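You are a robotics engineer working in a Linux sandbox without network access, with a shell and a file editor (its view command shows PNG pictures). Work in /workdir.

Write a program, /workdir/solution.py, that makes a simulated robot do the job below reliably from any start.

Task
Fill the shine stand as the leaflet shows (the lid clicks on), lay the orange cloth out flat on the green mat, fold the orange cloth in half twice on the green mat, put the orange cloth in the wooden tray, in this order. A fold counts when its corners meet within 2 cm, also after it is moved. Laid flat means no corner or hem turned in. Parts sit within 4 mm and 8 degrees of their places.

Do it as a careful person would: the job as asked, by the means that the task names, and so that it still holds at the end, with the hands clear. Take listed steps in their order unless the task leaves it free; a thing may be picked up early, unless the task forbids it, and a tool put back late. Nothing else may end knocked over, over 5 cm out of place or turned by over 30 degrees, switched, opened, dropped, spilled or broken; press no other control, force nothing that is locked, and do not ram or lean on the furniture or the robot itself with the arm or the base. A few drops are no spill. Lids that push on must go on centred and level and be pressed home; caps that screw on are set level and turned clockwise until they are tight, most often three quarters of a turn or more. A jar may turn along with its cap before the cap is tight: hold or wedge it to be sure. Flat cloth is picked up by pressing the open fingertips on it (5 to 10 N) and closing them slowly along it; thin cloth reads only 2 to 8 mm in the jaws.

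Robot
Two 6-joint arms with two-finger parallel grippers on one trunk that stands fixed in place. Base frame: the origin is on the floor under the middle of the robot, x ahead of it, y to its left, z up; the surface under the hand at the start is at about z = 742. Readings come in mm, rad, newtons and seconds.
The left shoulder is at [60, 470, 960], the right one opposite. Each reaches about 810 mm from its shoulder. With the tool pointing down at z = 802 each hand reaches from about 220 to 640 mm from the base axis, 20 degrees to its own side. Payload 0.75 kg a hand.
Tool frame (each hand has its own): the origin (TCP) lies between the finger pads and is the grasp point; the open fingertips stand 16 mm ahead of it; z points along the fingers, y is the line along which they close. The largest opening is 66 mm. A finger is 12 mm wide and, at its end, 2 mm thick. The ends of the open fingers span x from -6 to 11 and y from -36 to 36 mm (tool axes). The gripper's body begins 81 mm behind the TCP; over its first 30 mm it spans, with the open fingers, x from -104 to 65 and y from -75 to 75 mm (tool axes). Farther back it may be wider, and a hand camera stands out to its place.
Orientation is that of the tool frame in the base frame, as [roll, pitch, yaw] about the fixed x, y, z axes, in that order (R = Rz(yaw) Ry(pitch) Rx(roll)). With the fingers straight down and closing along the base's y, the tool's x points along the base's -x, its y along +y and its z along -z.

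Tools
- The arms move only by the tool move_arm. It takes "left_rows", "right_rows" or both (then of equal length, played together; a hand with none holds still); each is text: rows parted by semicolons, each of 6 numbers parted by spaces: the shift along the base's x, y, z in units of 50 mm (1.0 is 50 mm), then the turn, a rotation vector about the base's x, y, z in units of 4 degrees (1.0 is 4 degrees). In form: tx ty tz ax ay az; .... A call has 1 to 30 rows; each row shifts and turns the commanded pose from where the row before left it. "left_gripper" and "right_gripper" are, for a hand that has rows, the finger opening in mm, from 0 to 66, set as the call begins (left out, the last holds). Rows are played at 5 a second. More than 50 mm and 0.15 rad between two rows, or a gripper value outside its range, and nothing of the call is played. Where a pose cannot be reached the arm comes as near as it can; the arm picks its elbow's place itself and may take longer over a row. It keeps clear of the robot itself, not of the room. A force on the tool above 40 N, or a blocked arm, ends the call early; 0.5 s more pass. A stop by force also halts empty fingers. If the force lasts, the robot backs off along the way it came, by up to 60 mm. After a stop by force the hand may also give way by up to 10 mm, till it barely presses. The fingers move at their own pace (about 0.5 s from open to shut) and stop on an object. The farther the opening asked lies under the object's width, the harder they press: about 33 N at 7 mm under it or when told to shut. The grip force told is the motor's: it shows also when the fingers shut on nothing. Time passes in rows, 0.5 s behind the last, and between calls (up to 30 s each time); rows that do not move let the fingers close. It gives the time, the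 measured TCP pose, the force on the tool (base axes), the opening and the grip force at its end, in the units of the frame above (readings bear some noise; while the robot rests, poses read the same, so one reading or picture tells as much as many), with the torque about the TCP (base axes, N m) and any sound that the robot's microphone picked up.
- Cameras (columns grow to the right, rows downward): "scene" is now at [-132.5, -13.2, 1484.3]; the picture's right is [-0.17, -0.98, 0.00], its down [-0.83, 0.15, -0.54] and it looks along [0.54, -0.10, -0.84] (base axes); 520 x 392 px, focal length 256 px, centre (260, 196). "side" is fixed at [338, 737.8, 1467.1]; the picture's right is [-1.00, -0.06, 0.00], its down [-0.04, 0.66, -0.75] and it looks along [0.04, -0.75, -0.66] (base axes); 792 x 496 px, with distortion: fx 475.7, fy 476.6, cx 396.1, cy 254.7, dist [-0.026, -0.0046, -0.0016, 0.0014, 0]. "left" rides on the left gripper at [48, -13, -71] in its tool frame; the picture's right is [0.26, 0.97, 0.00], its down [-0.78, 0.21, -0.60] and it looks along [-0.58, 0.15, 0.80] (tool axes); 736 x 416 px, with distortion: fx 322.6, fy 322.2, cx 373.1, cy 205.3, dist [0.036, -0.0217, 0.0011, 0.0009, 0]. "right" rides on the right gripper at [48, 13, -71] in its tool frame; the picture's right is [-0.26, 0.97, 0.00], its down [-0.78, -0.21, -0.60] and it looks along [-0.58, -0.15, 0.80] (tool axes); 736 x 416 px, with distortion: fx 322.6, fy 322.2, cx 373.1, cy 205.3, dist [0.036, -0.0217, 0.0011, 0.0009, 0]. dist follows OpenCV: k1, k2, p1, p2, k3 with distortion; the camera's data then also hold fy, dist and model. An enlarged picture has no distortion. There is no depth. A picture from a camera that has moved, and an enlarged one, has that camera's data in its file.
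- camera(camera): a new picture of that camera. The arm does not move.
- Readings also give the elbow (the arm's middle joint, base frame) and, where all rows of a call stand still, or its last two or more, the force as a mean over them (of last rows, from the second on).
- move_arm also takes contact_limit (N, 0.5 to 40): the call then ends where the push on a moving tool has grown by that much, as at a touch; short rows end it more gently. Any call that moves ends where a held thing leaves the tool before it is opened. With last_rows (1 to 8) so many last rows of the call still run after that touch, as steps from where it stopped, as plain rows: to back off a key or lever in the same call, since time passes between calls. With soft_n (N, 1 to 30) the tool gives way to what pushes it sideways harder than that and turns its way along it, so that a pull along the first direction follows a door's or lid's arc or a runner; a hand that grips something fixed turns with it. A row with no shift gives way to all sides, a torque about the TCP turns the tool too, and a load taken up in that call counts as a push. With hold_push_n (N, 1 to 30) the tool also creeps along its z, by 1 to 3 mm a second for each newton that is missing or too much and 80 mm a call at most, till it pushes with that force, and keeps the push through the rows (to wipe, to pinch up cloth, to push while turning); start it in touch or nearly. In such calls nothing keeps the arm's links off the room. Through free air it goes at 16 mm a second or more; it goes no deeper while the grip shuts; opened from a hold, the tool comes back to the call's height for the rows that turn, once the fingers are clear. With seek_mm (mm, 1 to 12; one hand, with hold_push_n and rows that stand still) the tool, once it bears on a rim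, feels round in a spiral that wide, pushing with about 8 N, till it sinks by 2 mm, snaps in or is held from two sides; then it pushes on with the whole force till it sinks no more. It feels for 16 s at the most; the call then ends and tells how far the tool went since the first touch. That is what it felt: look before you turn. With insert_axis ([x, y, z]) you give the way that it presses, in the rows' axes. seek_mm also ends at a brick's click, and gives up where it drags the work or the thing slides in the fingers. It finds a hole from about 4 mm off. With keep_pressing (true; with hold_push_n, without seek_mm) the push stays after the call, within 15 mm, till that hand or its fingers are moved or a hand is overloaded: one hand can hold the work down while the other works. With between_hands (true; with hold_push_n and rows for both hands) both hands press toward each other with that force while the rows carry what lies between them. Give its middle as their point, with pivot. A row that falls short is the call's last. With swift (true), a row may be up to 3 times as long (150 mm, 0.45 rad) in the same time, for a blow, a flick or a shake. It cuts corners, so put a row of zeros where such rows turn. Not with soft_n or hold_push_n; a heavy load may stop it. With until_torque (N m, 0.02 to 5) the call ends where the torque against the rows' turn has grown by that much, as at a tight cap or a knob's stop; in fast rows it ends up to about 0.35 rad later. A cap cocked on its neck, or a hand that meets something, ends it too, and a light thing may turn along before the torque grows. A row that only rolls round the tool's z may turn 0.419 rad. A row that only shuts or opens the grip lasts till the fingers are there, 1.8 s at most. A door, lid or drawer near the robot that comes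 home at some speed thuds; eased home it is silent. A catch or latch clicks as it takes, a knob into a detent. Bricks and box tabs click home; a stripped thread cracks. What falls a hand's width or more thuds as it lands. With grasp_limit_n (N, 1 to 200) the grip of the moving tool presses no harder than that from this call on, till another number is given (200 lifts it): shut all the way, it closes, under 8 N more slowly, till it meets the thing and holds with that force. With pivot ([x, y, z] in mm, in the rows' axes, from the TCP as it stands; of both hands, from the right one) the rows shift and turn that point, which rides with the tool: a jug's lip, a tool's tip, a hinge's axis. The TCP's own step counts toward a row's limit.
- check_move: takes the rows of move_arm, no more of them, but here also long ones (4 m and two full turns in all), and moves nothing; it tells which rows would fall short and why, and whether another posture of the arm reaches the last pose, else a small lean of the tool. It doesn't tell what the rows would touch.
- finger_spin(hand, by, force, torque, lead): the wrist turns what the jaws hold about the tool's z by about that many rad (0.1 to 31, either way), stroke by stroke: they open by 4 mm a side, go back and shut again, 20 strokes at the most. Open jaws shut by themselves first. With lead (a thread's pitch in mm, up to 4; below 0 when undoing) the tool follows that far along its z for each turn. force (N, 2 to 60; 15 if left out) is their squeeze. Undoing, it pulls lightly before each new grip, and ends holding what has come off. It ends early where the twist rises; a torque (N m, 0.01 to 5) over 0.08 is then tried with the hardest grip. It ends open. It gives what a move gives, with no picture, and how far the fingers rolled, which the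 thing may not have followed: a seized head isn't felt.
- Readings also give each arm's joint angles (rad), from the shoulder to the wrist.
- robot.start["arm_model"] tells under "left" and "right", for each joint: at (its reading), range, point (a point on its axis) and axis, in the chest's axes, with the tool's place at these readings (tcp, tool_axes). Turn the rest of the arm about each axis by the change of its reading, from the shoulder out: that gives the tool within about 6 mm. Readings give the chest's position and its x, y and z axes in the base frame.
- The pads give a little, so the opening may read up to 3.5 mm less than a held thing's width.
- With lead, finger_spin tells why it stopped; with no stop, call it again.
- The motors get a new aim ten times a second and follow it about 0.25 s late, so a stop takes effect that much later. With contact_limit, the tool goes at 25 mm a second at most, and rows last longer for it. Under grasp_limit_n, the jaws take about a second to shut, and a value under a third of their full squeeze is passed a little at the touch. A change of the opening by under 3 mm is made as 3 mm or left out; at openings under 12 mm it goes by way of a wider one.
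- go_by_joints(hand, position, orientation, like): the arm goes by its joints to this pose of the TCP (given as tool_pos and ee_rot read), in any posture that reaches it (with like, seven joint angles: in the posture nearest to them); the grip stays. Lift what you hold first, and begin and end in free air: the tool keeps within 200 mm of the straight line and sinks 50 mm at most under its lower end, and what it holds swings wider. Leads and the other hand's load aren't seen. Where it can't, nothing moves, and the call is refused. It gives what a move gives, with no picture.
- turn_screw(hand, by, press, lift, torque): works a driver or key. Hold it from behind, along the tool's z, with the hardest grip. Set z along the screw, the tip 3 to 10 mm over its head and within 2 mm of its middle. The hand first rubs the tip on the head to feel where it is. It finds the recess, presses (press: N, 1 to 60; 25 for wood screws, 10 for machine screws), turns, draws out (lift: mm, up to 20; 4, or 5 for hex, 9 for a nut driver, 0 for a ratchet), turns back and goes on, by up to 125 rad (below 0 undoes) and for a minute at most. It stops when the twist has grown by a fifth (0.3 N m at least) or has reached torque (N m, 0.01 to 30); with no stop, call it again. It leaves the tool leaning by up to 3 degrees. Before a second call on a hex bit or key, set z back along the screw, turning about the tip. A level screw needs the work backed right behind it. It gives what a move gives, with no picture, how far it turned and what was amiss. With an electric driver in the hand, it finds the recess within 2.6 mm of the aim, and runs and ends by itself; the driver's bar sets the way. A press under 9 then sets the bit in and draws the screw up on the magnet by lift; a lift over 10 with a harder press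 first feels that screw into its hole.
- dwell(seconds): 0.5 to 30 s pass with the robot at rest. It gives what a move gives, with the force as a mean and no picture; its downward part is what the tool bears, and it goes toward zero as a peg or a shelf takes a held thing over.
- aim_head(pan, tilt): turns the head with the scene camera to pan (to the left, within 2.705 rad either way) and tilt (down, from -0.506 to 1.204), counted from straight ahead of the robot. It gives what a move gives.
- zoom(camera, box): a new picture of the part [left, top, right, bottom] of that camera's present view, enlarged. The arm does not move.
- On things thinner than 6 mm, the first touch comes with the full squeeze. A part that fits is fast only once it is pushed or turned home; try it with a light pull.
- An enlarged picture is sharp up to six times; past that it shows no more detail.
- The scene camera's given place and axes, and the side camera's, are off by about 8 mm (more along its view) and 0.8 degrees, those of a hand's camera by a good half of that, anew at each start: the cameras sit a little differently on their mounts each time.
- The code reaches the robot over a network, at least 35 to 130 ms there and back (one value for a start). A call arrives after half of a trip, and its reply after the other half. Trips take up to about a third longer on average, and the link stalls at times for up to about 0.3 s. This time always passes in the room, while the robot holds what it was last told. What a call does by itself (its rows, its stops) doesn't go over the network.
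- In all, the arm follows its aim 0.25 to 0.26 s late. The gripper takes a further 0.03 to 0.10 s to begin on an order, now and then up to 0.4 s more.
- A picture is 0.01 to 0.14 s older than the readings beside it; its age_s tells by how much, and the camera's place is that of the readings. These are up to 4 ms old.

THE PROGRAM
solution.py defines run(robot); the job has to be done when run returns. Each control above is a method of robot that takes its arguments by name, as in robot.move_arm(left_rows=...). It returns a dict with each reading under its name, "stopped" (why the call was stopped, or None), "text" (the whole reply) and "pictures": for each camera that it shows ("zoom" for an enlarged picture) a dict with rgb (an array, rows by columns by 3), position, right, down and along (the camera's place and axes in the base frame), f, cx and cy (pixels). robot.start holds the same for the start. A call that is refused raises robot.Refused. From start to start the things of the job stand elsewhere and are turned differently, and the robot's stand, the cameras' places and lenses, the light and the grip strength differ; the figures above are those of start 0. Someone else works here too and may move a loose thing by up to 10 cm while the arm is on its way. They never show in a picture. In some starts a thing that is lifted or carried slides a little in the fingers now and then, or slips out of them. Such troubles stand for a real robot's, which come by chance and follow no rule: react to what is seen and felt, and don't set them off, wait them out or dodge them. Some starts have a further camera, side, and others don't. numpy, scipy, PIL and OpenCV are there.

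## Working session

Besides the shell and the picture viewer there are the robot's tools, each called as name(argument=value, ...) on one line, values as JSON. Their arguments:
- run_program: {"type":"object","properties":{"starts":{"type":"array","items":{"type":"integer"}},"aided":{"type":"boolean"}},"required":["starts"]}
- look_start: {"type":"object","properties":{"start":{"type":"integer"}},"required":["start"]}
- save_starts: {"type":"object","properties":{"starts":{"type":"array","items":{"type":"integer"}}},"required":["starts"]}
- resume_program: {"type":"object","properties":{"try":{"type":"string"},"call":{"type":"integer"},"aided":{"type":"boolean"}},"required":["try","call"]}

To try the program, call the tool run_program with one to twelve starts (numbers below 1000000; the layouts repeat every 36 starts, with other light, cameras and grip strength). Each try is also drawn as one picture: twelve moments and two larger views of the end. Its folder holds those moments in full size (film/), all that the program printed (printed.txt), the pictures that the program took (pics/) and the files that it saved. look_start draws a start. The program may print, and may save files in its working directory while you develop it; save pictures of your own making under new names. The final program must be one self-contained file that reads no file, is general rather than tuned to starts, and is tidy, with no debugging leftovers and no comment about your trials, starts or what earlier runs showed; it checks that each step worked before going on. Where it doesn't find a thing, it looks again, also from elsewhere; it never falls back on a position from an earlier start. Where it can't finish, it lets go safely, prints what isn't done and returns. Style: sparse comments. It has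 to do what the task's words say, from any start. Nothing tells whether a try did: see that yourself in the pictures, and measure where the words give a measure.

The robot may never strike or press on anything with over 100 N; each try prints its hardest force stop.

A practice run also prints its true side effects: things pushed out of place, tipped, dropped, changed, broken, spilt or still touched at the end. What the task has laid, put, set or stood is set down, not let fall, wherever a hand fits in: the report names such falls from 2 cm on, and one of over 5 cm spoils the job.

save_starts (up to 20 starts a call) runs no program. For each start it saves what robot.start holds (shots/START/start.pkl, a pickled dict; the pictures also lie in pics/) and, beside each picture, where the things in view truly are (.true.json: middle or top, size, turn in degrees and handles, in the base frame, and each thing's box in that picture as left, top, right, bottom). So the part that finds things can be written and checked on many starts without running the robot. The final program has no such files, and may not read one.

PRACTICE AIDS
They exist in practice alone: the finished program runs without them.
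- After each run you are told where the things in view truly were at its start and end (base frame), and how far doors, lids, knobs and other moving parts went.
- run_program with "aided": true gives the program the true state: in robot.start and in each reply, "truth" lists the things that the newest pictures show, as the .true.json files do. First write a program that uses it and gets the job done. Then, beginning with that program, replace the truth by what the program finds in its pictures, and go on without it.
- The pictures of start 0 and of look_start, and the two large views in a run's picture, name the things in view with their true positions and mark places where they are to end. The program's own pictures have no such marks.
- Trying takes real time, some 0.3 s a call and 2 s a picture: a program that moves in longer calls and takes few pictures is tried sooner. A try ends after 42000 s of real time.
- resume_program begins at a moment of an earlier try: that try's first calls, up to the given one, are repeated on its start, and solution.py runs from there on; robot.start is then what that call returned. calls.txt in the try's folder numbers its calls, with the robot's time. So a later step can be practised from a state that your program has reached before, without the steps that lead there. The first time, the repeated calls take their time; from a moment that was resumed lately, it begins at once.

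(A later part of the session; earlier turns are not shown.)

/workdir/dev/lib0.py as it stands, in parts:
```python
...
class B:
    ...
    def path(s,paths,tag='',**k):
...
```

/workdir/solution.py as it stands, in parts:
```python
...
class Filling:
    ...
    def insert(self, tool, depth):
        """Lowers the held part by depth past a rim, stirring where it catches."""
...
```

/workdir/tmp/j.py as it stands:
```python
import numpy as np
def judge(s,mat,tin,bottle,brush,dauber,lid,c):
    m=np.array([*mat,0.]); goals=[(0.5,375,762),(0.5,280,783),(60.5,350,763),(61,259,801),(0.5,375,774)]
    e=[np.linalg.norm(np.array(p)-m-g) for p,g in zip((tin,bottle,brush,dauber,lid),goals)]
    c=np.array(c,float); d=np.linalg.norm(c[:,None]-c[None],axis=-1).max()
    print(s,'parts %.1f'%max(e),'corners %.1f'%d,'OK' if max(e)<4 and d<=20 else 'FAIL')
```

run_program(starts=[850,851,852,854,855,856,857,858,859,861,862,863], aided=false)

```text
start 850: the program ran to its end; ended at 453 s after 300 calls; force stops 0; side effects: none; picture: runs/113_start850/film.png
truly, at the start (base frame, mm): small wax tin middle [306.0, 192.0, 754.0], turned 103.0 degrees; white lotion bottle middle [352.0, 375.0, 775.0], turned 102.0 degrees; red shine brush middle [372.0, 220.0, 755.0], turned -90.0 degrees; dauber middle [405.0, 330.0, 797.0], turned -90.0 degrees; blue tin lid middle [429.0, 391.0, 745.0], turned 81.0 degrees; orange cloth middle [521.0, -115.0, 753.0], its own corners [[630.0, -37.0, 744.0], [658.0, -193.0, 743.0], [445.0, -240.0, 743.0], [374.0, 18.0, 743.0]], 52% lying open; green mat top [495.0, -100.0, 742.0], turned -90.0 degrees; wooden tray top [465.0, -450.0, 745.0], turned -90.0 degrees; steel shank middle [355.0, 450.0, 762.0], turned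 0.0 degrees; cork filler middle [460.0, 450.0, 762.0], turned 0.0 degrees; pale heel lift middle [355.0, 541.0, 763.0], turned -90.0 degrees; dark heel lift middle [460.0, 541.0, 763.0], turned -90.0 degrees
truly, at the end (base frame, mm): small wax tin middle [495.0, 276.0, 762.0], turned 118.0 degrees; white lotion bottle middle [495.0, 181.0, 783.0], turned 87.0 degrees; red shine brush middle [556.0, 250.0, 763.0], turned -90.0 degrees; dauber middle [557.0, 159.0, 801.0], turned -106.0 degrees; blue tin lid middle [495.0, 276.0, 774.0], turned -24.0 degrees; orange cloth middle [463.0, -445.0, 750.0], its own corners [[553.0, -371.0, 752.0], [549.0, -375.0, 746.0], [551.0, -375.0, 747.0], [539.0, -376.0, 750.0]], 26% lying open; green mat top [495.0, -100.0, 742.0], turned -90.0 degrees; wooden tray top [465.0, -450.0, 745.0], turned -90.0 degrees; steel shank middle [355.0, 450.0, 762.0], turned 0.0 degrees; pale heel lift middle [355.0, 541.0, 763.0], turned -90.0 degrees; cork filler middle [460.0, 450.0, 762.0], turned 0.0 degrees; dark heel lift middle [355.0, 636.0, 763.0], turned -90.0 degrees; dark heel lift middle [460.0, 541.0, 763.0], turned -90.0 degrees; wooden tray middle [465.0, -450.0, 753.0], turned -90.0 degrees; pale heel lift middle [460.0, 636.0, 763.0], turned -90.0 degrees; steel toe plate middle [566.0, 538.0, 761.0], turned -90.0 degrees
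The job is done.

start 851: the program ran to its end; ended at 463 s after 292 calls; force stops 0; side effects: none; picture: runs/113_start851/film.png
truly, at the start (base frame, mm): small wax tin middle [308.0, 257.0, 754.0], turned -176.0 degrees; white lotion bottle middle [306.0, 325.0, 775.0], turned 116.0 degrees; red shine brush middle [360.0, 151.0, 756.0], turned 107.0 degrees; dauber middle [405.0, 330.0, 797.0], turned -90.0 degrees; blue tin lid middle [415.0, 262.0, 745.0], turned -65.0 degrees; orange cloth middle [529.0, -64.0, 753.0], its own corners [[635.0, 16.0, 745.0], [668.0, -137.0, 743.0], [449.0, -192.0, 743.0], [382.0, 65.0, 743.0]], 53% lying open; green mat top [495.0, -100.0, 742.0], turned -90.0 degrees; wooden tray top [465.0, -450.0, 745.0], turned -90.0 degrees; steel shank middle [355.0, 450.0, 762.0], turned 0.0 degrees; wooden tray middle [465.0, -450.0, 753.0], turned -90.0 degrees; cork filler middle [460.0, 450.0, 762.0], turned 0.0 degrees
truly, at the end (base frame, mm): small wax tin middle [495.0, 276.0, 762.0], turned -146.0 degrees; white lotion bottle middle [495.0, 181.0, 783.0], turned 117.0 degrees; red shine brush middle [556.0, 250.0, 763.0], turned 91.0 degrees; dauber middle [556.0, 159.0, 801.0], turned -105.0 degrees; blue tin lid middle [495.0, 276.0, 774.0], turned -64.0 degrees; orange cloth middle [461.0, -445.0, 750.0], its own corners [[553.0, -371.0, 750.0], [543.0, -373.0, 746.0], [544.0, -375.0, 747.0], [536.0, -381.0, 750.0]], 25% lying open; green mat top [495.0, -100.0, 742.0], turned -90.0 degrees; wooden tray top [465.0, -450.0, 745.0], turned -90.0 degrees; steel shank middle [355.0, 450.0, 762.0], turned 0.0 degrees; pale heel lift middle [355.0, 541.0, 763.0], turned -90.0 degrees; cork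 filler middle [460.0, 450.0, 762.0], turned 0.0 degrees; dark heel lift middle [355.0, 636.0, 763.0], turned -90.0 degrees; dark heel lift middle [460.0, 541.0, 763.0], turned -90.0 degrees; wooden tray middle [465.0, -450.0, 753.0], turned -90.0 degrees; pale heel lift middle [460.0, 636.0, 763.0], turned -90.0 degrees; steel toe plate middle [566.0, 538.0, 761.0], turned -90.0 degrees
The job is done.

start 852: the program ran to its end; ended at 459 s after 302 calls; force stops 0; side effects: none; picture: runs/113_start852/film.png
truly, at the start (base frame, mm): small wax tin middle [307.0, 170.0, 754.0], turned -86.0 degrees; white lotion bottle middle [352.0, 363.0, 775.0], turned 68.0 degrees; red shine brush middle [387.0, 196.0, 755.0], turned -93.0 degrees; dauber middle [405.0, 330.0, 797.0], turned -90.0 degrees; blue tin lid middle [304.0, 281.0, 745.0], turned -82.0 degrees; orange cloth middle [524.0, -139.0, 753.0], its own corners [[600.0, -29.0, 743.0], [681.0, -165.0, 743.0], [489.0, -285.0, 743.0], [337.0, -70.0, 743.0]], 53% lying open; green mat top [495.0, -100.0, 742.0], turned -90.0 degrees; wooden tray top [465.0, -450.0, 745.0], turned -90.0 degrees; steel shank middle [355.0, 450.0, 762.0], turned 0.0 degrees; cork filler middle [460.0, 450.0, 762.0], turned 0.0 degrees; pale heel lift middle [355.0, 541.0, 763.0], turned -90.0 degrees; dark heel lift middle [460.0, 541.0, 763.0], turned -90.0 degrees; steel toe plate middle [566.0, 538.0, 761.0], turned -90.0 degrees; dark heel lift middle [355.0, 636.0, 763.0], turned -90.0 degrees; pale heel lift middle [460.0, 636.0, 763.0], turned -90.0 degrees
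truly, at the end (base frame, mm): small wax tin middle [497.0, 274.0, 762.0], turned -55.0 degrees; white lotion bottle middle [494.0, 180.0, 783.0], turned 53.0 degrees; red shine brush middle [555.0, 251.0, 763.0], turned -90.0 degrees; dauber middle [556.0, 159.0, 801.0], turned -109.0 degrees; blue tin lid middle [497.0, 274.0, 774.0], turned -24.0 degrees; orange cloth middle [459.0, -442.0, 750.0], its own corners [[549.0, -370.0, 754.0], [545.0, -374.0, 746.0], [548.0, -375.0, 747.0], [540.0, -377.0, 751.0]], 25% lying open; green mat top [495.0, -100.0, 742.0], turned -90.0 degrees; wooden tray top [465.0, -450.0, 745.0], turned -90.0 degrees; steel shank middle [355.0, 450.0, 762.0], turned 0.0 degrees; pale heel lift middle [355.0, 541.0, 763.0], turned -90.0 degrees; cork filler middle [460.0, 450.0, 762.0], turned 0.0 degrees; dark heel lift middle [355.0, 636.0, 763.0], turned -90.0 degrees; dark heel lift middle [460.0, 541.0, 763.0], turned -90.0 degrees; wooden tray middle [465.0, -450.0, 753.0], turned -90.0 degrees; pale heel lift middle [460.0, 636.0, 763.0], turned -90.0 degrees; steel toe plate middle [566.0, 538.0, 761.0], turned -90.0 degrees
The job is done.

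start 854: the program ran to its end; ended at 461 s after 296 calls; force stops 0; side effects: none; picture: runs/113_start854/film.png
truly, at the start (base frame, mm): small wax tin middle [342.0, 179.0, 754.0], turned -85.0 degrees; white lotion bottle middle [315.0, 358.0, 775.0], turned -38.0 degrees; red shine brush middle [418.0, 159.0, 756.0], turned -105.0 degrees; dauber middle [405.0, 330.0, 797.0], turned -90.0 degrees; blue tin lid middle [312.0, 263.0, 745.0], turned 88.0 degrees; orange cloth middle [500.0, -114.0, 753.0], its own corners [[598.0, -27.0, 744.0], [644.0, -178.0, 743.0], [432.0, -249.0, 743.0], [340.0, -5.0, 743.0]], 51% lying open; green mat top [495.0, -100.0, 742.0], turned -90.0 degrees; wooden tray top [465.0, -450.0, 745.0], turned -90.0 degrees; steel shank middle [355.0, 450.0, 762.0], turned 0.0 degrees; cork filler middle [460.0, 450.0, 762.0], turned 0.0 degrees
truly, at the end (base frame, mm): small wax tin middle [495.0, 275.0, 762.0], turned -55.0 degrees; white lotion bottle middle [496.0, 180.0, 783.0], turned -54.0 degrees; red shine brush middle [555.0, 250.0, 763.0], turned -90.0 degrees; dauber middle [557.0, 158.0, 801.0], turned -106.0 degrees; blue tin lid middle [495.0, 275.0, 774.0], turned 104.0 degrees; orange cloth middle [462.0, -444.0, 750.0], its own corners [[553.0, -373.0, 752.0], [545.0, -373.0, 746.0], [547.0, -374.0, 747.0], [541.0, -379.0, 750.0]], 26% lying open; green mat top [495.0, -100.0, 742.0], turned -90.0 degrees; wooden tray top [465.0, -450.0, 745.0], turned -90.0 degrees; steel shank middle [355.0, 450.0, 762.0], turned 0.0 degrees; pale heel lift middle [355.0, 541.0, 763.0], turned -90.0 degrees; cork filler middle [460.0, 450.0, 762.0], turned 0.0 degrees; dark heel lift middle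 [355.0, 636.0, 763.0], turned -90.0 degrees; dark heel lift middle [460.0, 541.0, 763.0], turned -90.0 degrees; wooden tray middle [465.0, -450.0, 753.0], turned -90.0 degrees; pale heel lift middle [460.0, 636.0, 763.0], turned -90.0 degrees; steel toe plate middle [566.0, 538.0, 761.0], turned -90.0 degrees
The job is done.

start 855: the program ran to its end; ended at 472 s after 301 calls; force stops 0; side effects: none; picture: runs/113_start855/film.png
truly, at the start (base frame, mm): small wax tin middle [407.0, 178.0, 754.0], turned -120.0 degrees; white lotion bottle middle [264.0, 356.0, 775.0], turned 29.0 degrees; red shine brush middle [343.0, 288.0, 755.0], turned 103.0 degrees; dauber middle [405.0, 330.0, 797.0], turned -90.0 degrees; blue tin lid middle [471.0, 369.0, 745.0], turned -26.0 degrees; orange cloth middle [546.0, -109.0, 753.0], its own corners [[622.0, 0.0, 744.0], [702.0, -137.0, 743.0], [510.0, -255.0, 743.0], [362.0, -41.0, 743.0]], 52% lying open; green mat top [495.0, -100.0, 742.0], turned -90.0 degrees; wooden tray top [465.0, -450.0, 745.0], turned -90.0 degrees; cork filler middle [460.0, 450.0, 762.0], turned 0.0 degrees; steel shank middle [355.0, 450.0, 762.0], turned 0.0 degrees; dark heel lift middle [460.0, 541.0, 763.0], turned -90.0 degrees; pale heel lift middle [355.0, 541.0, 763.0], turned -90.0 degrees; steel toe plate middle [566.0, 538.0, 761.0], turned -90.0 degrees; pale heel lift middle [460.0, 636.0, 763.0], turned -90.0 degrees; dark heel lift middle [355.0, 636.0, 763.0], turned -90.0 degrees; wooden tray middle [465.0, -450.0, 753.0], turned -90.0 degrees
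truly, at the end (base frame, mm): small wax tin middle [495.0, 276.0, 762.0], turned -106.0 degrees; white lotion bottle middle [496.0, 181.0, 783.0], turned 30.0 degrees; red shine brush middle [555.0, 251.0, 763.0], turned 90.0 degrees; dauber middle [555.0, 159.0, 801.0], turned -91.0 degrees; blue tin lid middle [495.0, 276.0, 774.0], turned -132.0 degrees; orange cloth middle [465.0, -449.0, 750.0], its own corners [[561.0, -383.0, 751.0], [552.0, -383.0, 746.0], [554.0, -383.0, 748.0], [548.0, -386.0, 749.0]], 26% lying open; green mat top [495.0, -100.0, 742.0], turned -90.0 degrees; wooden tray top [465.0, -450.0, 745.0], turned -90.0 degrees; steel shank middle [355.0, 450.0, 762.0], turned 0.0 degrees; pale heel lift middle [355.0, 541.0, 763.0], turned -90.0 degrees; cork filler middle [460.0, 450.0, 762.0], turned 0.0 degrees; dark heel lift middle [355.0, 636.0, 763.0], turned -90.0 degrees; dark heel lift middle [460.0, 541.0, 763.0], turned -90.0 degrees; wooden tray middle [465.0, -450.0, 753.0], turned -90.0 degrees; pale heel lift middle [460.0, 636.0, 763.0], turned -90.0 degrees; steel toe plate middle [566.0, 538.0, 761.0], turned -90.0 degrees
The job is done.

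start 856: the program ran to its end; ended at 486 s after 314 calls; force stops 0; side effects: none; picture: runs/113_start856/film.png
truly, at the start (base frame, mm): small wax tin middle [283.0, 187.0, 754.0], turned 21.0 degrees; white lotion bottle middle [306.0, 346.0, 775.0], turned 44.0 degrees; red shine brush middle [392.0, 197.0, 755.0], turned -83.0 degrees; dauber middle [405.0, 330.0, 797.0], turned -90.0 degrees; blue tin lid middle [300.0, 276.0, 745.0], turned -86.0 degrees; orange cloth middle [530.0, -152.0, 753.0], its own corners [[618.0, -53.0, 744.0], [681.0, -198.0, 743.0], [481.0, -293.0, 743.0], [353.0, -61.0, 743.0]], 52% lying open; green mat top [495.0, -100.0, 742.0], turned -90.0 degrees; wooden tray top [465.0, -450.0, 745.0], turned -90.0 degrees; steel shank middle [355.0, 450.0, 762.0], turned 0.0 degrees
truly, at the end (base frame, mm): small wax tin middle [495.0, 275.0, 762.0], turned 36.0 degrees; white lotion bottle middle [495.0, 181.0, 783.0], turned 44.0 degrees; red shine brush middle [556.0, 251.0, 763.0], turned -90.0 degrees; dauber middle [556.0, 159.0, 801.0], turned -94.0 degrees; blue tin lid middle [495.0, 275.0, 774.0], turned -176.0 degrees; orange cloth middle [464.0, -448.0, 750.0], its own corners [[549.0, -372.0, 752.0], [548.0, -378.0, 746.0], [549.0, -378.0, 747.0], [536.0, -378.0, 750.0]], 26% lying open; green mat top [495.0, -100.0, 742.0], turned -90.0 degrees; wooden tray top [465.0, -450.0, 745.0], turned -90.0 degrees; steel shank middle [355.0, 450.0, 762.0], turned 0.0 degrees; pale heel lift middle [355.0, 541.0, 763.0], turned -90.0 degrees; dark heel lift middle [355.0, 636.0, 763.0], turned -90.0 degrees; cork filler middle [460.0, 450.0, 762.0], turned 0.0 degrees; dark heel lift middle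 [460.0, 541.0, 763.0], turned -90.0 degrees; wooden tray middle [465.0, -450.0, 753.0], turned -90.0 degrees; pale heel lift middle [460.0, 636.0, 763.0], turned -90.0 degrees; steel toe plate middle [566.0, 538.0, 761.0], turned -90.0 degrees
The job is done.

start 857: the program ran to its end; ended at 497 s after 313 calls; force stops 0; side effects: none; picture: runs/113_start857/film.png
truly, at the start (base frame, mm): small wax tin middle [329.0, 15.0, 756.0], turned -61.0 degrees; white lotion bottle middle [286.0, 327.0, 775.0], turned -36.0 degrees; red shine brush middle [354.0, 156.0, 755.0], turned -96.0 degrees; dauber middle [355.0, 280.0, 797.0], turned -90.0 degrees; blue tin lid middle [241.0, 224.0, 745.0], turned -93.0 degrees; orange cloth middle [492.0, -172.0, 752.0], its own corners [[568.0, -63.0, 743.0], [647.0, -200.0, 743.0], [461.0, -316.0, 743.0], [307.0, -102.0, 743.0]], 52% lying open; green mat top [445.0, -150.0, 742.0], turned -90.0 degrees; wooden tray top [415.0, -500.0, 745.0], turned -90.0 degrees; steel shank middle [305.0, 400.0, 762.0], turned 0.0 degrees; cork filler middle [410.0, 400.0, 762.0], turned 0.0 degrees
truly, at the end (base frame, mm): small wax tin middle [445.0, 226.0, 762.0], turned -30.0 degrees; white lotion bottle middle [445.0, 131.0, 783.0], turned -51.0 degrees; red shine brush middle [506.0, 201.0, 763.0], turned -90.0 degrees; dauber middle [505.0, 109.0, 801.0], turned -108.0 degrees; blue tin lid middle [445.0, 226.0, 774.0], turned -123.0 degrees; orange cloth middle [412.0, -493.0, 750.0], its own corners [[501.0, -418.0, 752.0], [496.0, -424.0, 746.0], [499.0, -426.0, 747.0], [490.0, -426.0, 750.0]], 25% lying open; green mat top [445.0, -150.0, 742.0], turned -90.0 degrees; wooden tray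 top [415.0, -500.0, 745.0], turned -90.0 degrees; pale heel lift middle [305.0, 491.0, 763.0], turned -90.0 degrees; steel shank middle [305.0, 400.0, 762.0], turned 0.0 degrees; dark heel lift middle [305.0, 586.0, 763.0], turned -90.0 degrees; dark heel lift middle [410.0, 491.0, 763.0], turned -90.0 degrees; cork filler middle [410.0, 400.0, 762.0], turned 0.0 degrees; wooden tray middle [415.0, -500.0, 753.0], turned -90.0 degrees; pale heel lift middle [410.0, 586.0, 763.0], turned -90.0 degrees; steel toe plate middle [516.0, 488.0, 761.0], turned -90.0 degrees
The job is done.

start 858: the program ran to its end; ended at 470 s after 308 calls; force stops 0; side effects: none; picture: runs/113_start858/film.png
truly, at the start (base frame, mm): small wax tin middle [253.0, 162.0, 754.0], turned -27.0 degrees; white lotion bottle middle [424.0, 355.0, 775.0], turned 69.0 degrees; red shine brush middle [330.0, 235.0, 755.0], turned -81.0 degrees; dauber middle [355.0, 330.0, 797.0], turned -90.0 degrees; blue tin lid middle [237.0, 317.0, 745.0], turned 12.0 degrees; orange cloth middle [464.0, -90.0, 753.0], its own corners [[583.0, -28.0, 744.0], [589.0, -186.0, 743.0], [360.0, -202.0, 743.0], [339.0, 63.0, 743.0]], 53% lying open; green mat top [445.0, -100.0, 742.0], turned -90.0 degrees; wooden tray top [415.0, -450.0, 745.0], turned -90.0 degrees; cork filler middle [410.0, 450.0, 762.0], turned 0.0 degrees; steel shank middle [305.0, 450.0, 762.0], turned 0.0 degrees; dark heel lift middle [410.0, 541.0, 763.0], turned -90.0 degrees; steel toe plate middle [516.0, 538.0, 761.0], turned -90.0 degrees; pale heel lift middle [305.0, 541.0, 763.0], turned -90.0 degrees; ribbed top piece middle [515.0, 636.0, 763.0], turned -90.0 degrees; pale heel lift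 middle [410.0, 636.0, 763.0], turned -90.0 degrees; dark heel lift middle [305.0, 636.0, 763.0], turned -90.0 degrees
truly, at the end (base frame, mm): small wax tin middle [447.0, 276.0, 762.0], turned -56.0 degrees; white lotion bottle middle [446.0, 179.0, 783.0], turned 55.0 degrees; red shine brush middle [505.0, 251.0, 763.0], turned -90.0 degrees; dauber middle [506.0, 159.0, 801.0], turned -90.0 degrees; blue tin lid middle [447.0, 276.0, 774.0], turned -47.0 degrees; orange cloth middle [416.0, -444.0, 750.0], its own corners [[512.0, -379.0, 750.0], [503.0, -378.0, 746.0], [505.0, -377.0, 747.0], [500.0, -381.0, 749.0]], 26% lying open; green mat top [445.0, -100.0, 742.0], turned -90.0 degrees; wooden tray top [415.0, -450.0, 745.0], turned -90.0 degrees; steel shank middle [305.0, 450.0, 762.0], turned 0.0 degrees; pale heel lift middle [305.0, 541.0, 763.0], turned -90.0 degrees; cork filler middle [410.0, 450.0, 762.0], turned 0.0 degrees; dark heel lift middle [410.0, 541.0, 763.0], turned -90.0 degrees; wooden tray middle [415.0, -450.0, 753.0], turned -90.0 degrees; dark heel lift middle [305.0, 636.0, 763.0], turned -90.0 degrees; pale heel lift middle [410.0, 636.0, 763.0], turned -90.0 degrees; steel toe plate middle [516.0, 538.0, 761.0], turned -90.0 degrees
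The job is done.

start 859: the program ran to its end; ended at 475 s after 296 calls; force stops 0; side effects: none; picture: runs/113_start859/film.png
truly, at the start (base frame, mm): small wax tin middle [326.0, 119.0, 754.0], turned -82.0 degrees; white lotion bottle middle [517.0, 304.0, 775.0], turned -162.0 degrees; red shine brush middle [414.0, 168.0, 755.0], turned -89.0 degrees; dauber middle [405.0, 280.0, 797.0], turned -90.0 degrees; blue tin lid middle [334.0, 221.0, 745.0], turned 97.0 degrees; orange cloth middle [544.0, -204.0, 753.0], its own corners [[621.0, -93.0, 743.0], [698.0, -232.0, 743.0], [509.0, -349.0, 743.0], [361.0, -131.0, 743.0]], 53% lying open; green mat top [495.0, -150.0, 742.0], turned -90.0 degrees; wooden tray top [465.0, -500.0, 745.0], turned -90.0 degrees; steel shank middle [355.0, 400.0, 762.0], turned 0.0 degrees
truly, at the end (base frame, mm): small wax tin middle [496.0, 225.0, 762.0], turned -81.0 degrees; white lotion bottle middle [495.0, 131.0, 783.0], turned -177.0 degrees; red shine brush middle [555.0, 201.0, 763.0], turned -90.0 degrees; dauber middle [556.0, 108.0, 801.0], turned -91.0 degrees; blue tin lid middle [496.0, 225.0, 774.0], turned 67.0 degrees; orange cloth middle [460.0, -492.0, 750.0], its own corners [[551.0, -420.0, 752.0], [545.0, -421.0, 746.0], [546.0, -423.0, 747.0], [540.0, -429.0, 749.0]], 25% lying open; green mat top [495.0, -150.0, 742.0], turned -90.0 degrees; wooden tray top [465.0, -500.0, 745.0], turned -90.0 degrees; pale heel lift middle [355.0, 491.0, 763.0], turned -90.0 degrees; steel shank middle [355.0, 400.0, 762.0], turned 0.0 degrees; dark heel lift middle [355.0, 586.0, 763.0], turned -90.0 degrees; dark heel lift middle [460.0, 491.0, 763.0], turned -90.0 degrees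; cork filler middle [460.0, 400.0, 762.0], turned 0.0 degrees; wooden tray middle [465.0, -500.0, 753.0], turned -90.0 degrees; pale heel lift middle [460.0, 586.0, 763.0], turned -90.0 degrees; steel toe plate middle [566.0, 488.0, 761.0], turned -90.0 degrees
The job is done.

start 861: the program ran to its end; ended at 476 s after 300 calls; force stops 0; side effects: none; picture: runs/113_start861/film.png
truly, at the start (base frame, mm): small wax tin middle [288.0, 155.0, 754.0], turned -126.0 degrees; white lotion bottle middle [297.0, 330.0, 775.0], turned 93.0 degrees; red shine brush middle [396.0, 104.0, 756.0], turned -120.0 degrees; dauber middle [405.0, 280.0, 797.0], turned -90.0 degrees; blue tin lid middle [289.0, 248.0, 745.0], turned 141.0 degrees; orange cloth middle [500.0, -105.0, 752.0], its own corners [[599.0, -18.0, 744.0], [643.0, -170.0, 743.0], [437.0, -238.0, 743.0], [337.0, 7.0, 743.0]], 52% lying open; green mat top [495.0, -150.0, 742.0], turned -90.0 degrees; wooden tray top [465.0, -500.0, 745.0], turned -90.0 degrees; steel shank middle [355.0, 400.0, 762.0], turned 0.0 degrees; wooden tray middle [465.0, -500.0, 753.0], turned -90.0 degrees; cork filler middle [460.0, 400.0, 762.0], turned 0.0 degrees
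truly, at the end (base frame, mm): small wax tin middle [495.0, 226.0, 762.0], turned -110.0 degrees; white lotion bottle middle [495.0, 130.0, 783.0], turned 78.0 degrees; red shine brush middle [556.0, 200.0, 763.0], turned -91.0 degrees; dauber middle [556.0, 109.0, 801.0], turned -91.0 degrees; blue tin lid middle [495.0, 226.0, 774.0], turned 157.0 degrees; orange cloth middle [461.0, -494.0, 750.0], its own corners [[547.0, -418.0, 753.0], [545.0, -422.0, 746.0], [547.0, -426.0, 747.0], [536.0, -425.0, 750.0]], 26% lying open; green mat top [495.0, -150.0, 742.0], turned -90.0 degrees; wooden tray top [465.0, -500.0, 745.0], turned -90.0 degrees; pale heel lift middle [355.0, 491.0, 763.0], turned -90.0 degrees; steel shank middle [355.0, 400.0, 762.0], turned 0.0 degrees; dark heel lift middle [355.0, 586.0, 763.0], turned -90.0 degrees; dark heel lift middle [460.0, 491.0, 763.0], turned -90.0 degrees; cork filler middle [460.0, 400.0, 762.0], turned 0.0 degrees; pale heel lift middle [460.0, 586.0, 763.0], turned -90.0 degrees; wooden tray middle [465.0, -500.0, 753.0], turned -90.0 degrees; steel toe plate middle [566.0, 488.0, 761.0], turned -90.0 degrees
The job is done.

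start 862: the program ran to its end; ended at 522 s after 318 calls; force stops 0; side effects: none; picture: runs/113_start862/film.png
truly, at the start (base frame, mm): small wax tin middle [304.0, 125.0, 754.0], turned -18.0 degrees; white lotion bottle middle [326.0, 237.0, 775.0], turned 108.0 degrees; red shine brush middle [390.0, 90.0, 756.0], turned -84.0 degrees; dauber middle [405.0, 280.0, 797.0], turned -90.0 degrees; blue tin lid middle [396.0, 204.0, 745.0], turned 76.0 degrees; orange cloth middle [535.0, -139.0, 753.0], its own corners [[629.0, -45.0, 744.0], [683.0, -192.0, 743.0], [484.0, -274.0, 743.0], [360.0, -42.0, 743.0]], 50% lying open; green mat top [495.0, -150.0, 742.0], turned -90.0 degrees; wooden tray top [465.0, -500.0, 745.0], turned -90.0 degrees; steel shank middle [355.0, 400.0, 762.0], turned 0.0 degrees; cork filler middle [460.0, 400.0, 762.0], turned 0.0 degrees
truly, at the end (base frame, mm): small wax tin middle [495.0, 225.0, 762.0], turned 14.0 degrees; white lotion bottle middle [495.0, 131.0, 783.0], turned 94.0 degrees; red shine brush middle [555.0, 201.0, 763.0], turned -90.0 degrees; dauber middle [556.0, 109.0, 801.0], turned -95.0 degrees; blue tin lid middle [495.0, 225.0, 774.0], turned 88.0 degrees; orange cloth middle [460.0, -492.0, 750.0], its own corners [[548.0, -414.0, 754.0], [545.0, -422.0, 746.0], [545.0, -424.0, 748.0], [537.0, -422.0, 750.0]], 25% lying open; green mat top [495.0, -150.0, 742.0], turned -90.0 degrees; wooden tray top [465.0, -500.0, 745.0], turned -90.0 degrees; pale heel lift middle [355.0, 491.0, 763.0], turned -90.0 degrees; steel shank middle [355.0, 400.0, 762.0], turned 0.0 degrees; dark heel lift middle [355.0, 586.0, 763.0], turned -90.0 degrees; dark heel lift middle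 [460.0, 491.0, 763.0], turned -90.0 degrees; cork filler middle [460.0, 400.0, 762.0], turned 0.0 degrees; pale heel lift middle [460.0, 586.0, 763.0], turned -90.0 degrees; wooden tray middle [465.0, -500.0, 753.0], turned -90.0 degrees; steel toe plate middle [566.0, 488.0, 761.0], turned -90.0 degrees
The job is done.

start 863: the program ran to its end; ended at 513 s after 333 calls; force stops 0; side effects: none; picture: runs/113_start863/film.png
truly, at the start (base frame, mm): small wax tin middle [312.0, 240.0, 754.0], turned 143.0 degrees; white lotion bottle middle [506.0, 361.0, 775.0], turned -153.0 degrees; red shine brush middle [405.0, 204.0, 755.0], turned -109.0 degrees; dauber middle [405.0, 330.0, 797.0], turned -90.0 degrees; blue tin lid middle [297.0, 331.0, 745.0], turned 24.0 degrees; orange cloth middle [479.0, -56.0, 753.0], its own corners [[543.0, 59.0, 744.0], [635.0, -69.0, 743.0], [458.0, -205.0, 743.0], [287.0, -5.0, 743.0]], 51% lying open; green mat top [495.0, -100.0, 742.0], turned -90.0 degrees; wooden tray top [465.0, -450.0, 745.0], turned -90.0 degrees; steel shank middle [355.0, 450.0, 762.0], turned 0.0 degrees; cork filler middle [460.0, 450.0, 762.0], turned 0.0 degrees; pale heel lift middle [355.0, 541.0, 763.0], turned -90.0 degrees; dark heel lift middle [460.0, 541.0, 763.0], turned -90.0 degrees
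truly, at the end (base frame, mm): small wax tin middle [495.0, 276.0, 762.0], turned 143.0 degrees; white lotion bottle middle [497.0, 180.0, 783.0], turned -165.0 degrees; red shine brush middle [557.0, 249.0, 763.0], turned -90.0 degrees; dauber middle [555.0, 159.0, 801.0], turned -91.0 degrees; blue tin lid middle [495.0, 276.0, 774.0], turned 28.0 degrees; orange cloth middle [464.0, -447.0, 750.0], its own corners [[554.0, -375.0, 750.0], [547.0, -375.0, 746.0], [551.0, -376.0, 747.0], [543.0, -386.0, 749.0]], 26% lying open; green mat top [495.0, -100.0, 742.0], turned -90.0 degrees; wooden tray top [465.0, -450.0, 745.0], turned -90.0 degrees; steel shank middle [355.0, 450.0, 762.0], turned 0.0 degrees; pale heel lift middle [355.0, 541.0, 763.0], turned -90.0 degrees; dark heel lift middle [355.0, 636.0, 763.0], turned -90.0 degrees; cork filler middle [460.0, 450.0, 762.0], turned 0.0 degrees; dark heel lift middle [460.0, 541.0, 763.0], turned -90.0 degrees; wooden tray middle [465.0, -450.0, 753.0], turned -90.0 degrees; pale heel lift middle [460.0, 636.0, 763.0], turned -90.0 degrees; steel toe plate middle [566.0, 538.0, 761.0], turned -90.0 degrees
The job is done.
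```

```bash
cd /workdir && cmp solution.py dev/solution_113.py && echo "solution.py = 113" && cat > tmp/j113.py <<'EOF'
import sys; sys.path.insert(0,'tmp')
from j import judge
judge(850,(495,-100),(495,276,762),(495,181,783),(556,250,763),(557,159,801),(495,276,774),[[553,-371,752],[549,-375,746],[551,-375,747],[539,-376,750]])
judge(851,(495,-100),(495,276,762),(495,181,783),(556,250,763),(556,159,801),(495,276,774),[[553,-371,750],[543,-373,746],[544,-375,747],[536,-381,750]])
judge(852,(495,-100),(497,274,762),(494,180,783),(555,251,763),(556,159,801),(497,274,774),[[549,-370,754],[545,-374,746],[548,-375,747],[540,-377,751]])
judge(854,(495,-100),(495,275,762),(496,180,783),(555,250,763),(557,158,801),(495,275,774),[[553,-373,752],[545,-373,746],[547,-374,747],[541,-379,750]])
judge(855,(495,-100),(495,276,762),(496,181,783),(555,251,763),(555,159,801),(495,276,774),[[561,-383,751],[552,-383,746],[554,-383,748],[548,-386,749]])
judge(856,(495,-100),(495,275,762),(495,181,783),(556,251,763),(556,159,801),(495,275,774),[[549,-372,752],[548,-378,746],[549,-378,747],[536,-378,750]])
judge(857,(445,-150),(445,226,762),(445,131,783),(506,201,763),(505,109,801),(445,226,774),[[501,-418,752],[496,-424,746],[499,-426,747],[490,-426,750]])
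judge(858,(445,-100),(447,276,762),(446,179,783),(505,251,763),(506,159,801),(447,276,774),[[512,-379,750],[503,-378,746],[505,-377,747],[500,-381,749]])
judge(859,(495,-150),(496,225,762),(495,131,783),(555,201,763),(556,108,801),(496,225,774),[[551,-420,752],[545,-421,746],[546,-423,747],[540,-429,749]])
judge(861,(495,-150),(495,226,762),(495,130,783),(556,200,763),(556,109,801),(495,226,774),[[547,-418,753],[545,-422,746],[547,-426,747],[536,-425,750]])
judge(862,(495,-150),(495,225,762),(495,131,783),(555,201,763),(556,109,801),(495,225,774),[[548,-414,754],[545,-422,746],[545,-424,748],[537,-422,750]])
judge(863,(495,-100),(495,276,762),(497,180,783),(557,249,763),(555,159,801),(495,276,774),[[554,-375,750],[547,-375,746],[551,-376,747],[543,-386,749]])
EOF
python3 tmp/j113.py; cat dev/stages.py; python3 dev/stages.py 113 tmp/s1.png 850 851 852 854 855 856; python3 dev/stages.py 113 tmp/s2.png 857 858 859 861 862 863; ls runs/113_start850; head -30 runs/113_start850/calls.txt | cut -c1-160
```

```text
solution.py = 113
850 parts 1.1 corners 15.0 OK
851 parts 1.1 corners 19.7 OK
852 parts 1.8 corners 11.8 OK
854 parts 1.4 corners 13.6 OK
855 parts 1.1 corners 13.5 OK
856 parts 1.1 corners 14.5 OK
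857 parts 1.1 corners 13.7 OK
858 parts 1.8 corners 12.2 OK
859 parts 1.1 corners 14.5 OK
861 parts 1.1 corners 13.4 OK
862 parts 1.1 corners 14.2 OK
863 parts 1.8 corners 15.6 OK
import sys, glob
from PIL import Image, ImageDraw
run, out, starts = sys.argv[1], sys.argv[2], sys.argv[3:]
W=330
im=Image.new('RGB',(W*len(starts),260*4))
for i,s in enumerate(starts):
    z=sorted(glob.glob(f'/workdir/runs/{run}_start{s}/pics/*_zoom.png'))
    for j,k in enumerate((-21,-18,-9,-1)):
        p=Image.open(z[k]).convert('RGB'); p.thumbnail((W,260)); ImageDraw.Draw(p).text((3,3),f'{s} {z[k].split("/")[-1][:3]}',fill=(255,255,0))
        im.paste(p,(i*W,j*260))
im.save(out)
calls.txt
film
film.png
pics
printed.txt
solution.py
1 1.6 s go_by_joints
2 3.4 s go_by_joints
3 4.6 s aim_head
4 5.6 s dwell
5 5.7 s camera
6 5.8 s zoom
7 8.8 s move_arm
8 8.9 s camera
9 9.0 s camera
10 12.0 s move_arm
11 12.0 s camera
12 12.1 s camera
13 14.7 s move_arm
14 14.8 s camera
15 14.8 s camera
16 17.8 s move_arm
17 17.9 s camera
18 18.0 s camera
19 22.0 s move_arm
20 22.0 s camera
21 22.1 s camera
22 25.5 s move_arm
23 25.6 s camera
24 25.6 s camera
25 28.6 s move_arm
26 28.7 s camera
27 28.8 s camera
28 37.6 s move_arm
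29 37.6 s zoom
30 38.3 s zoom
```

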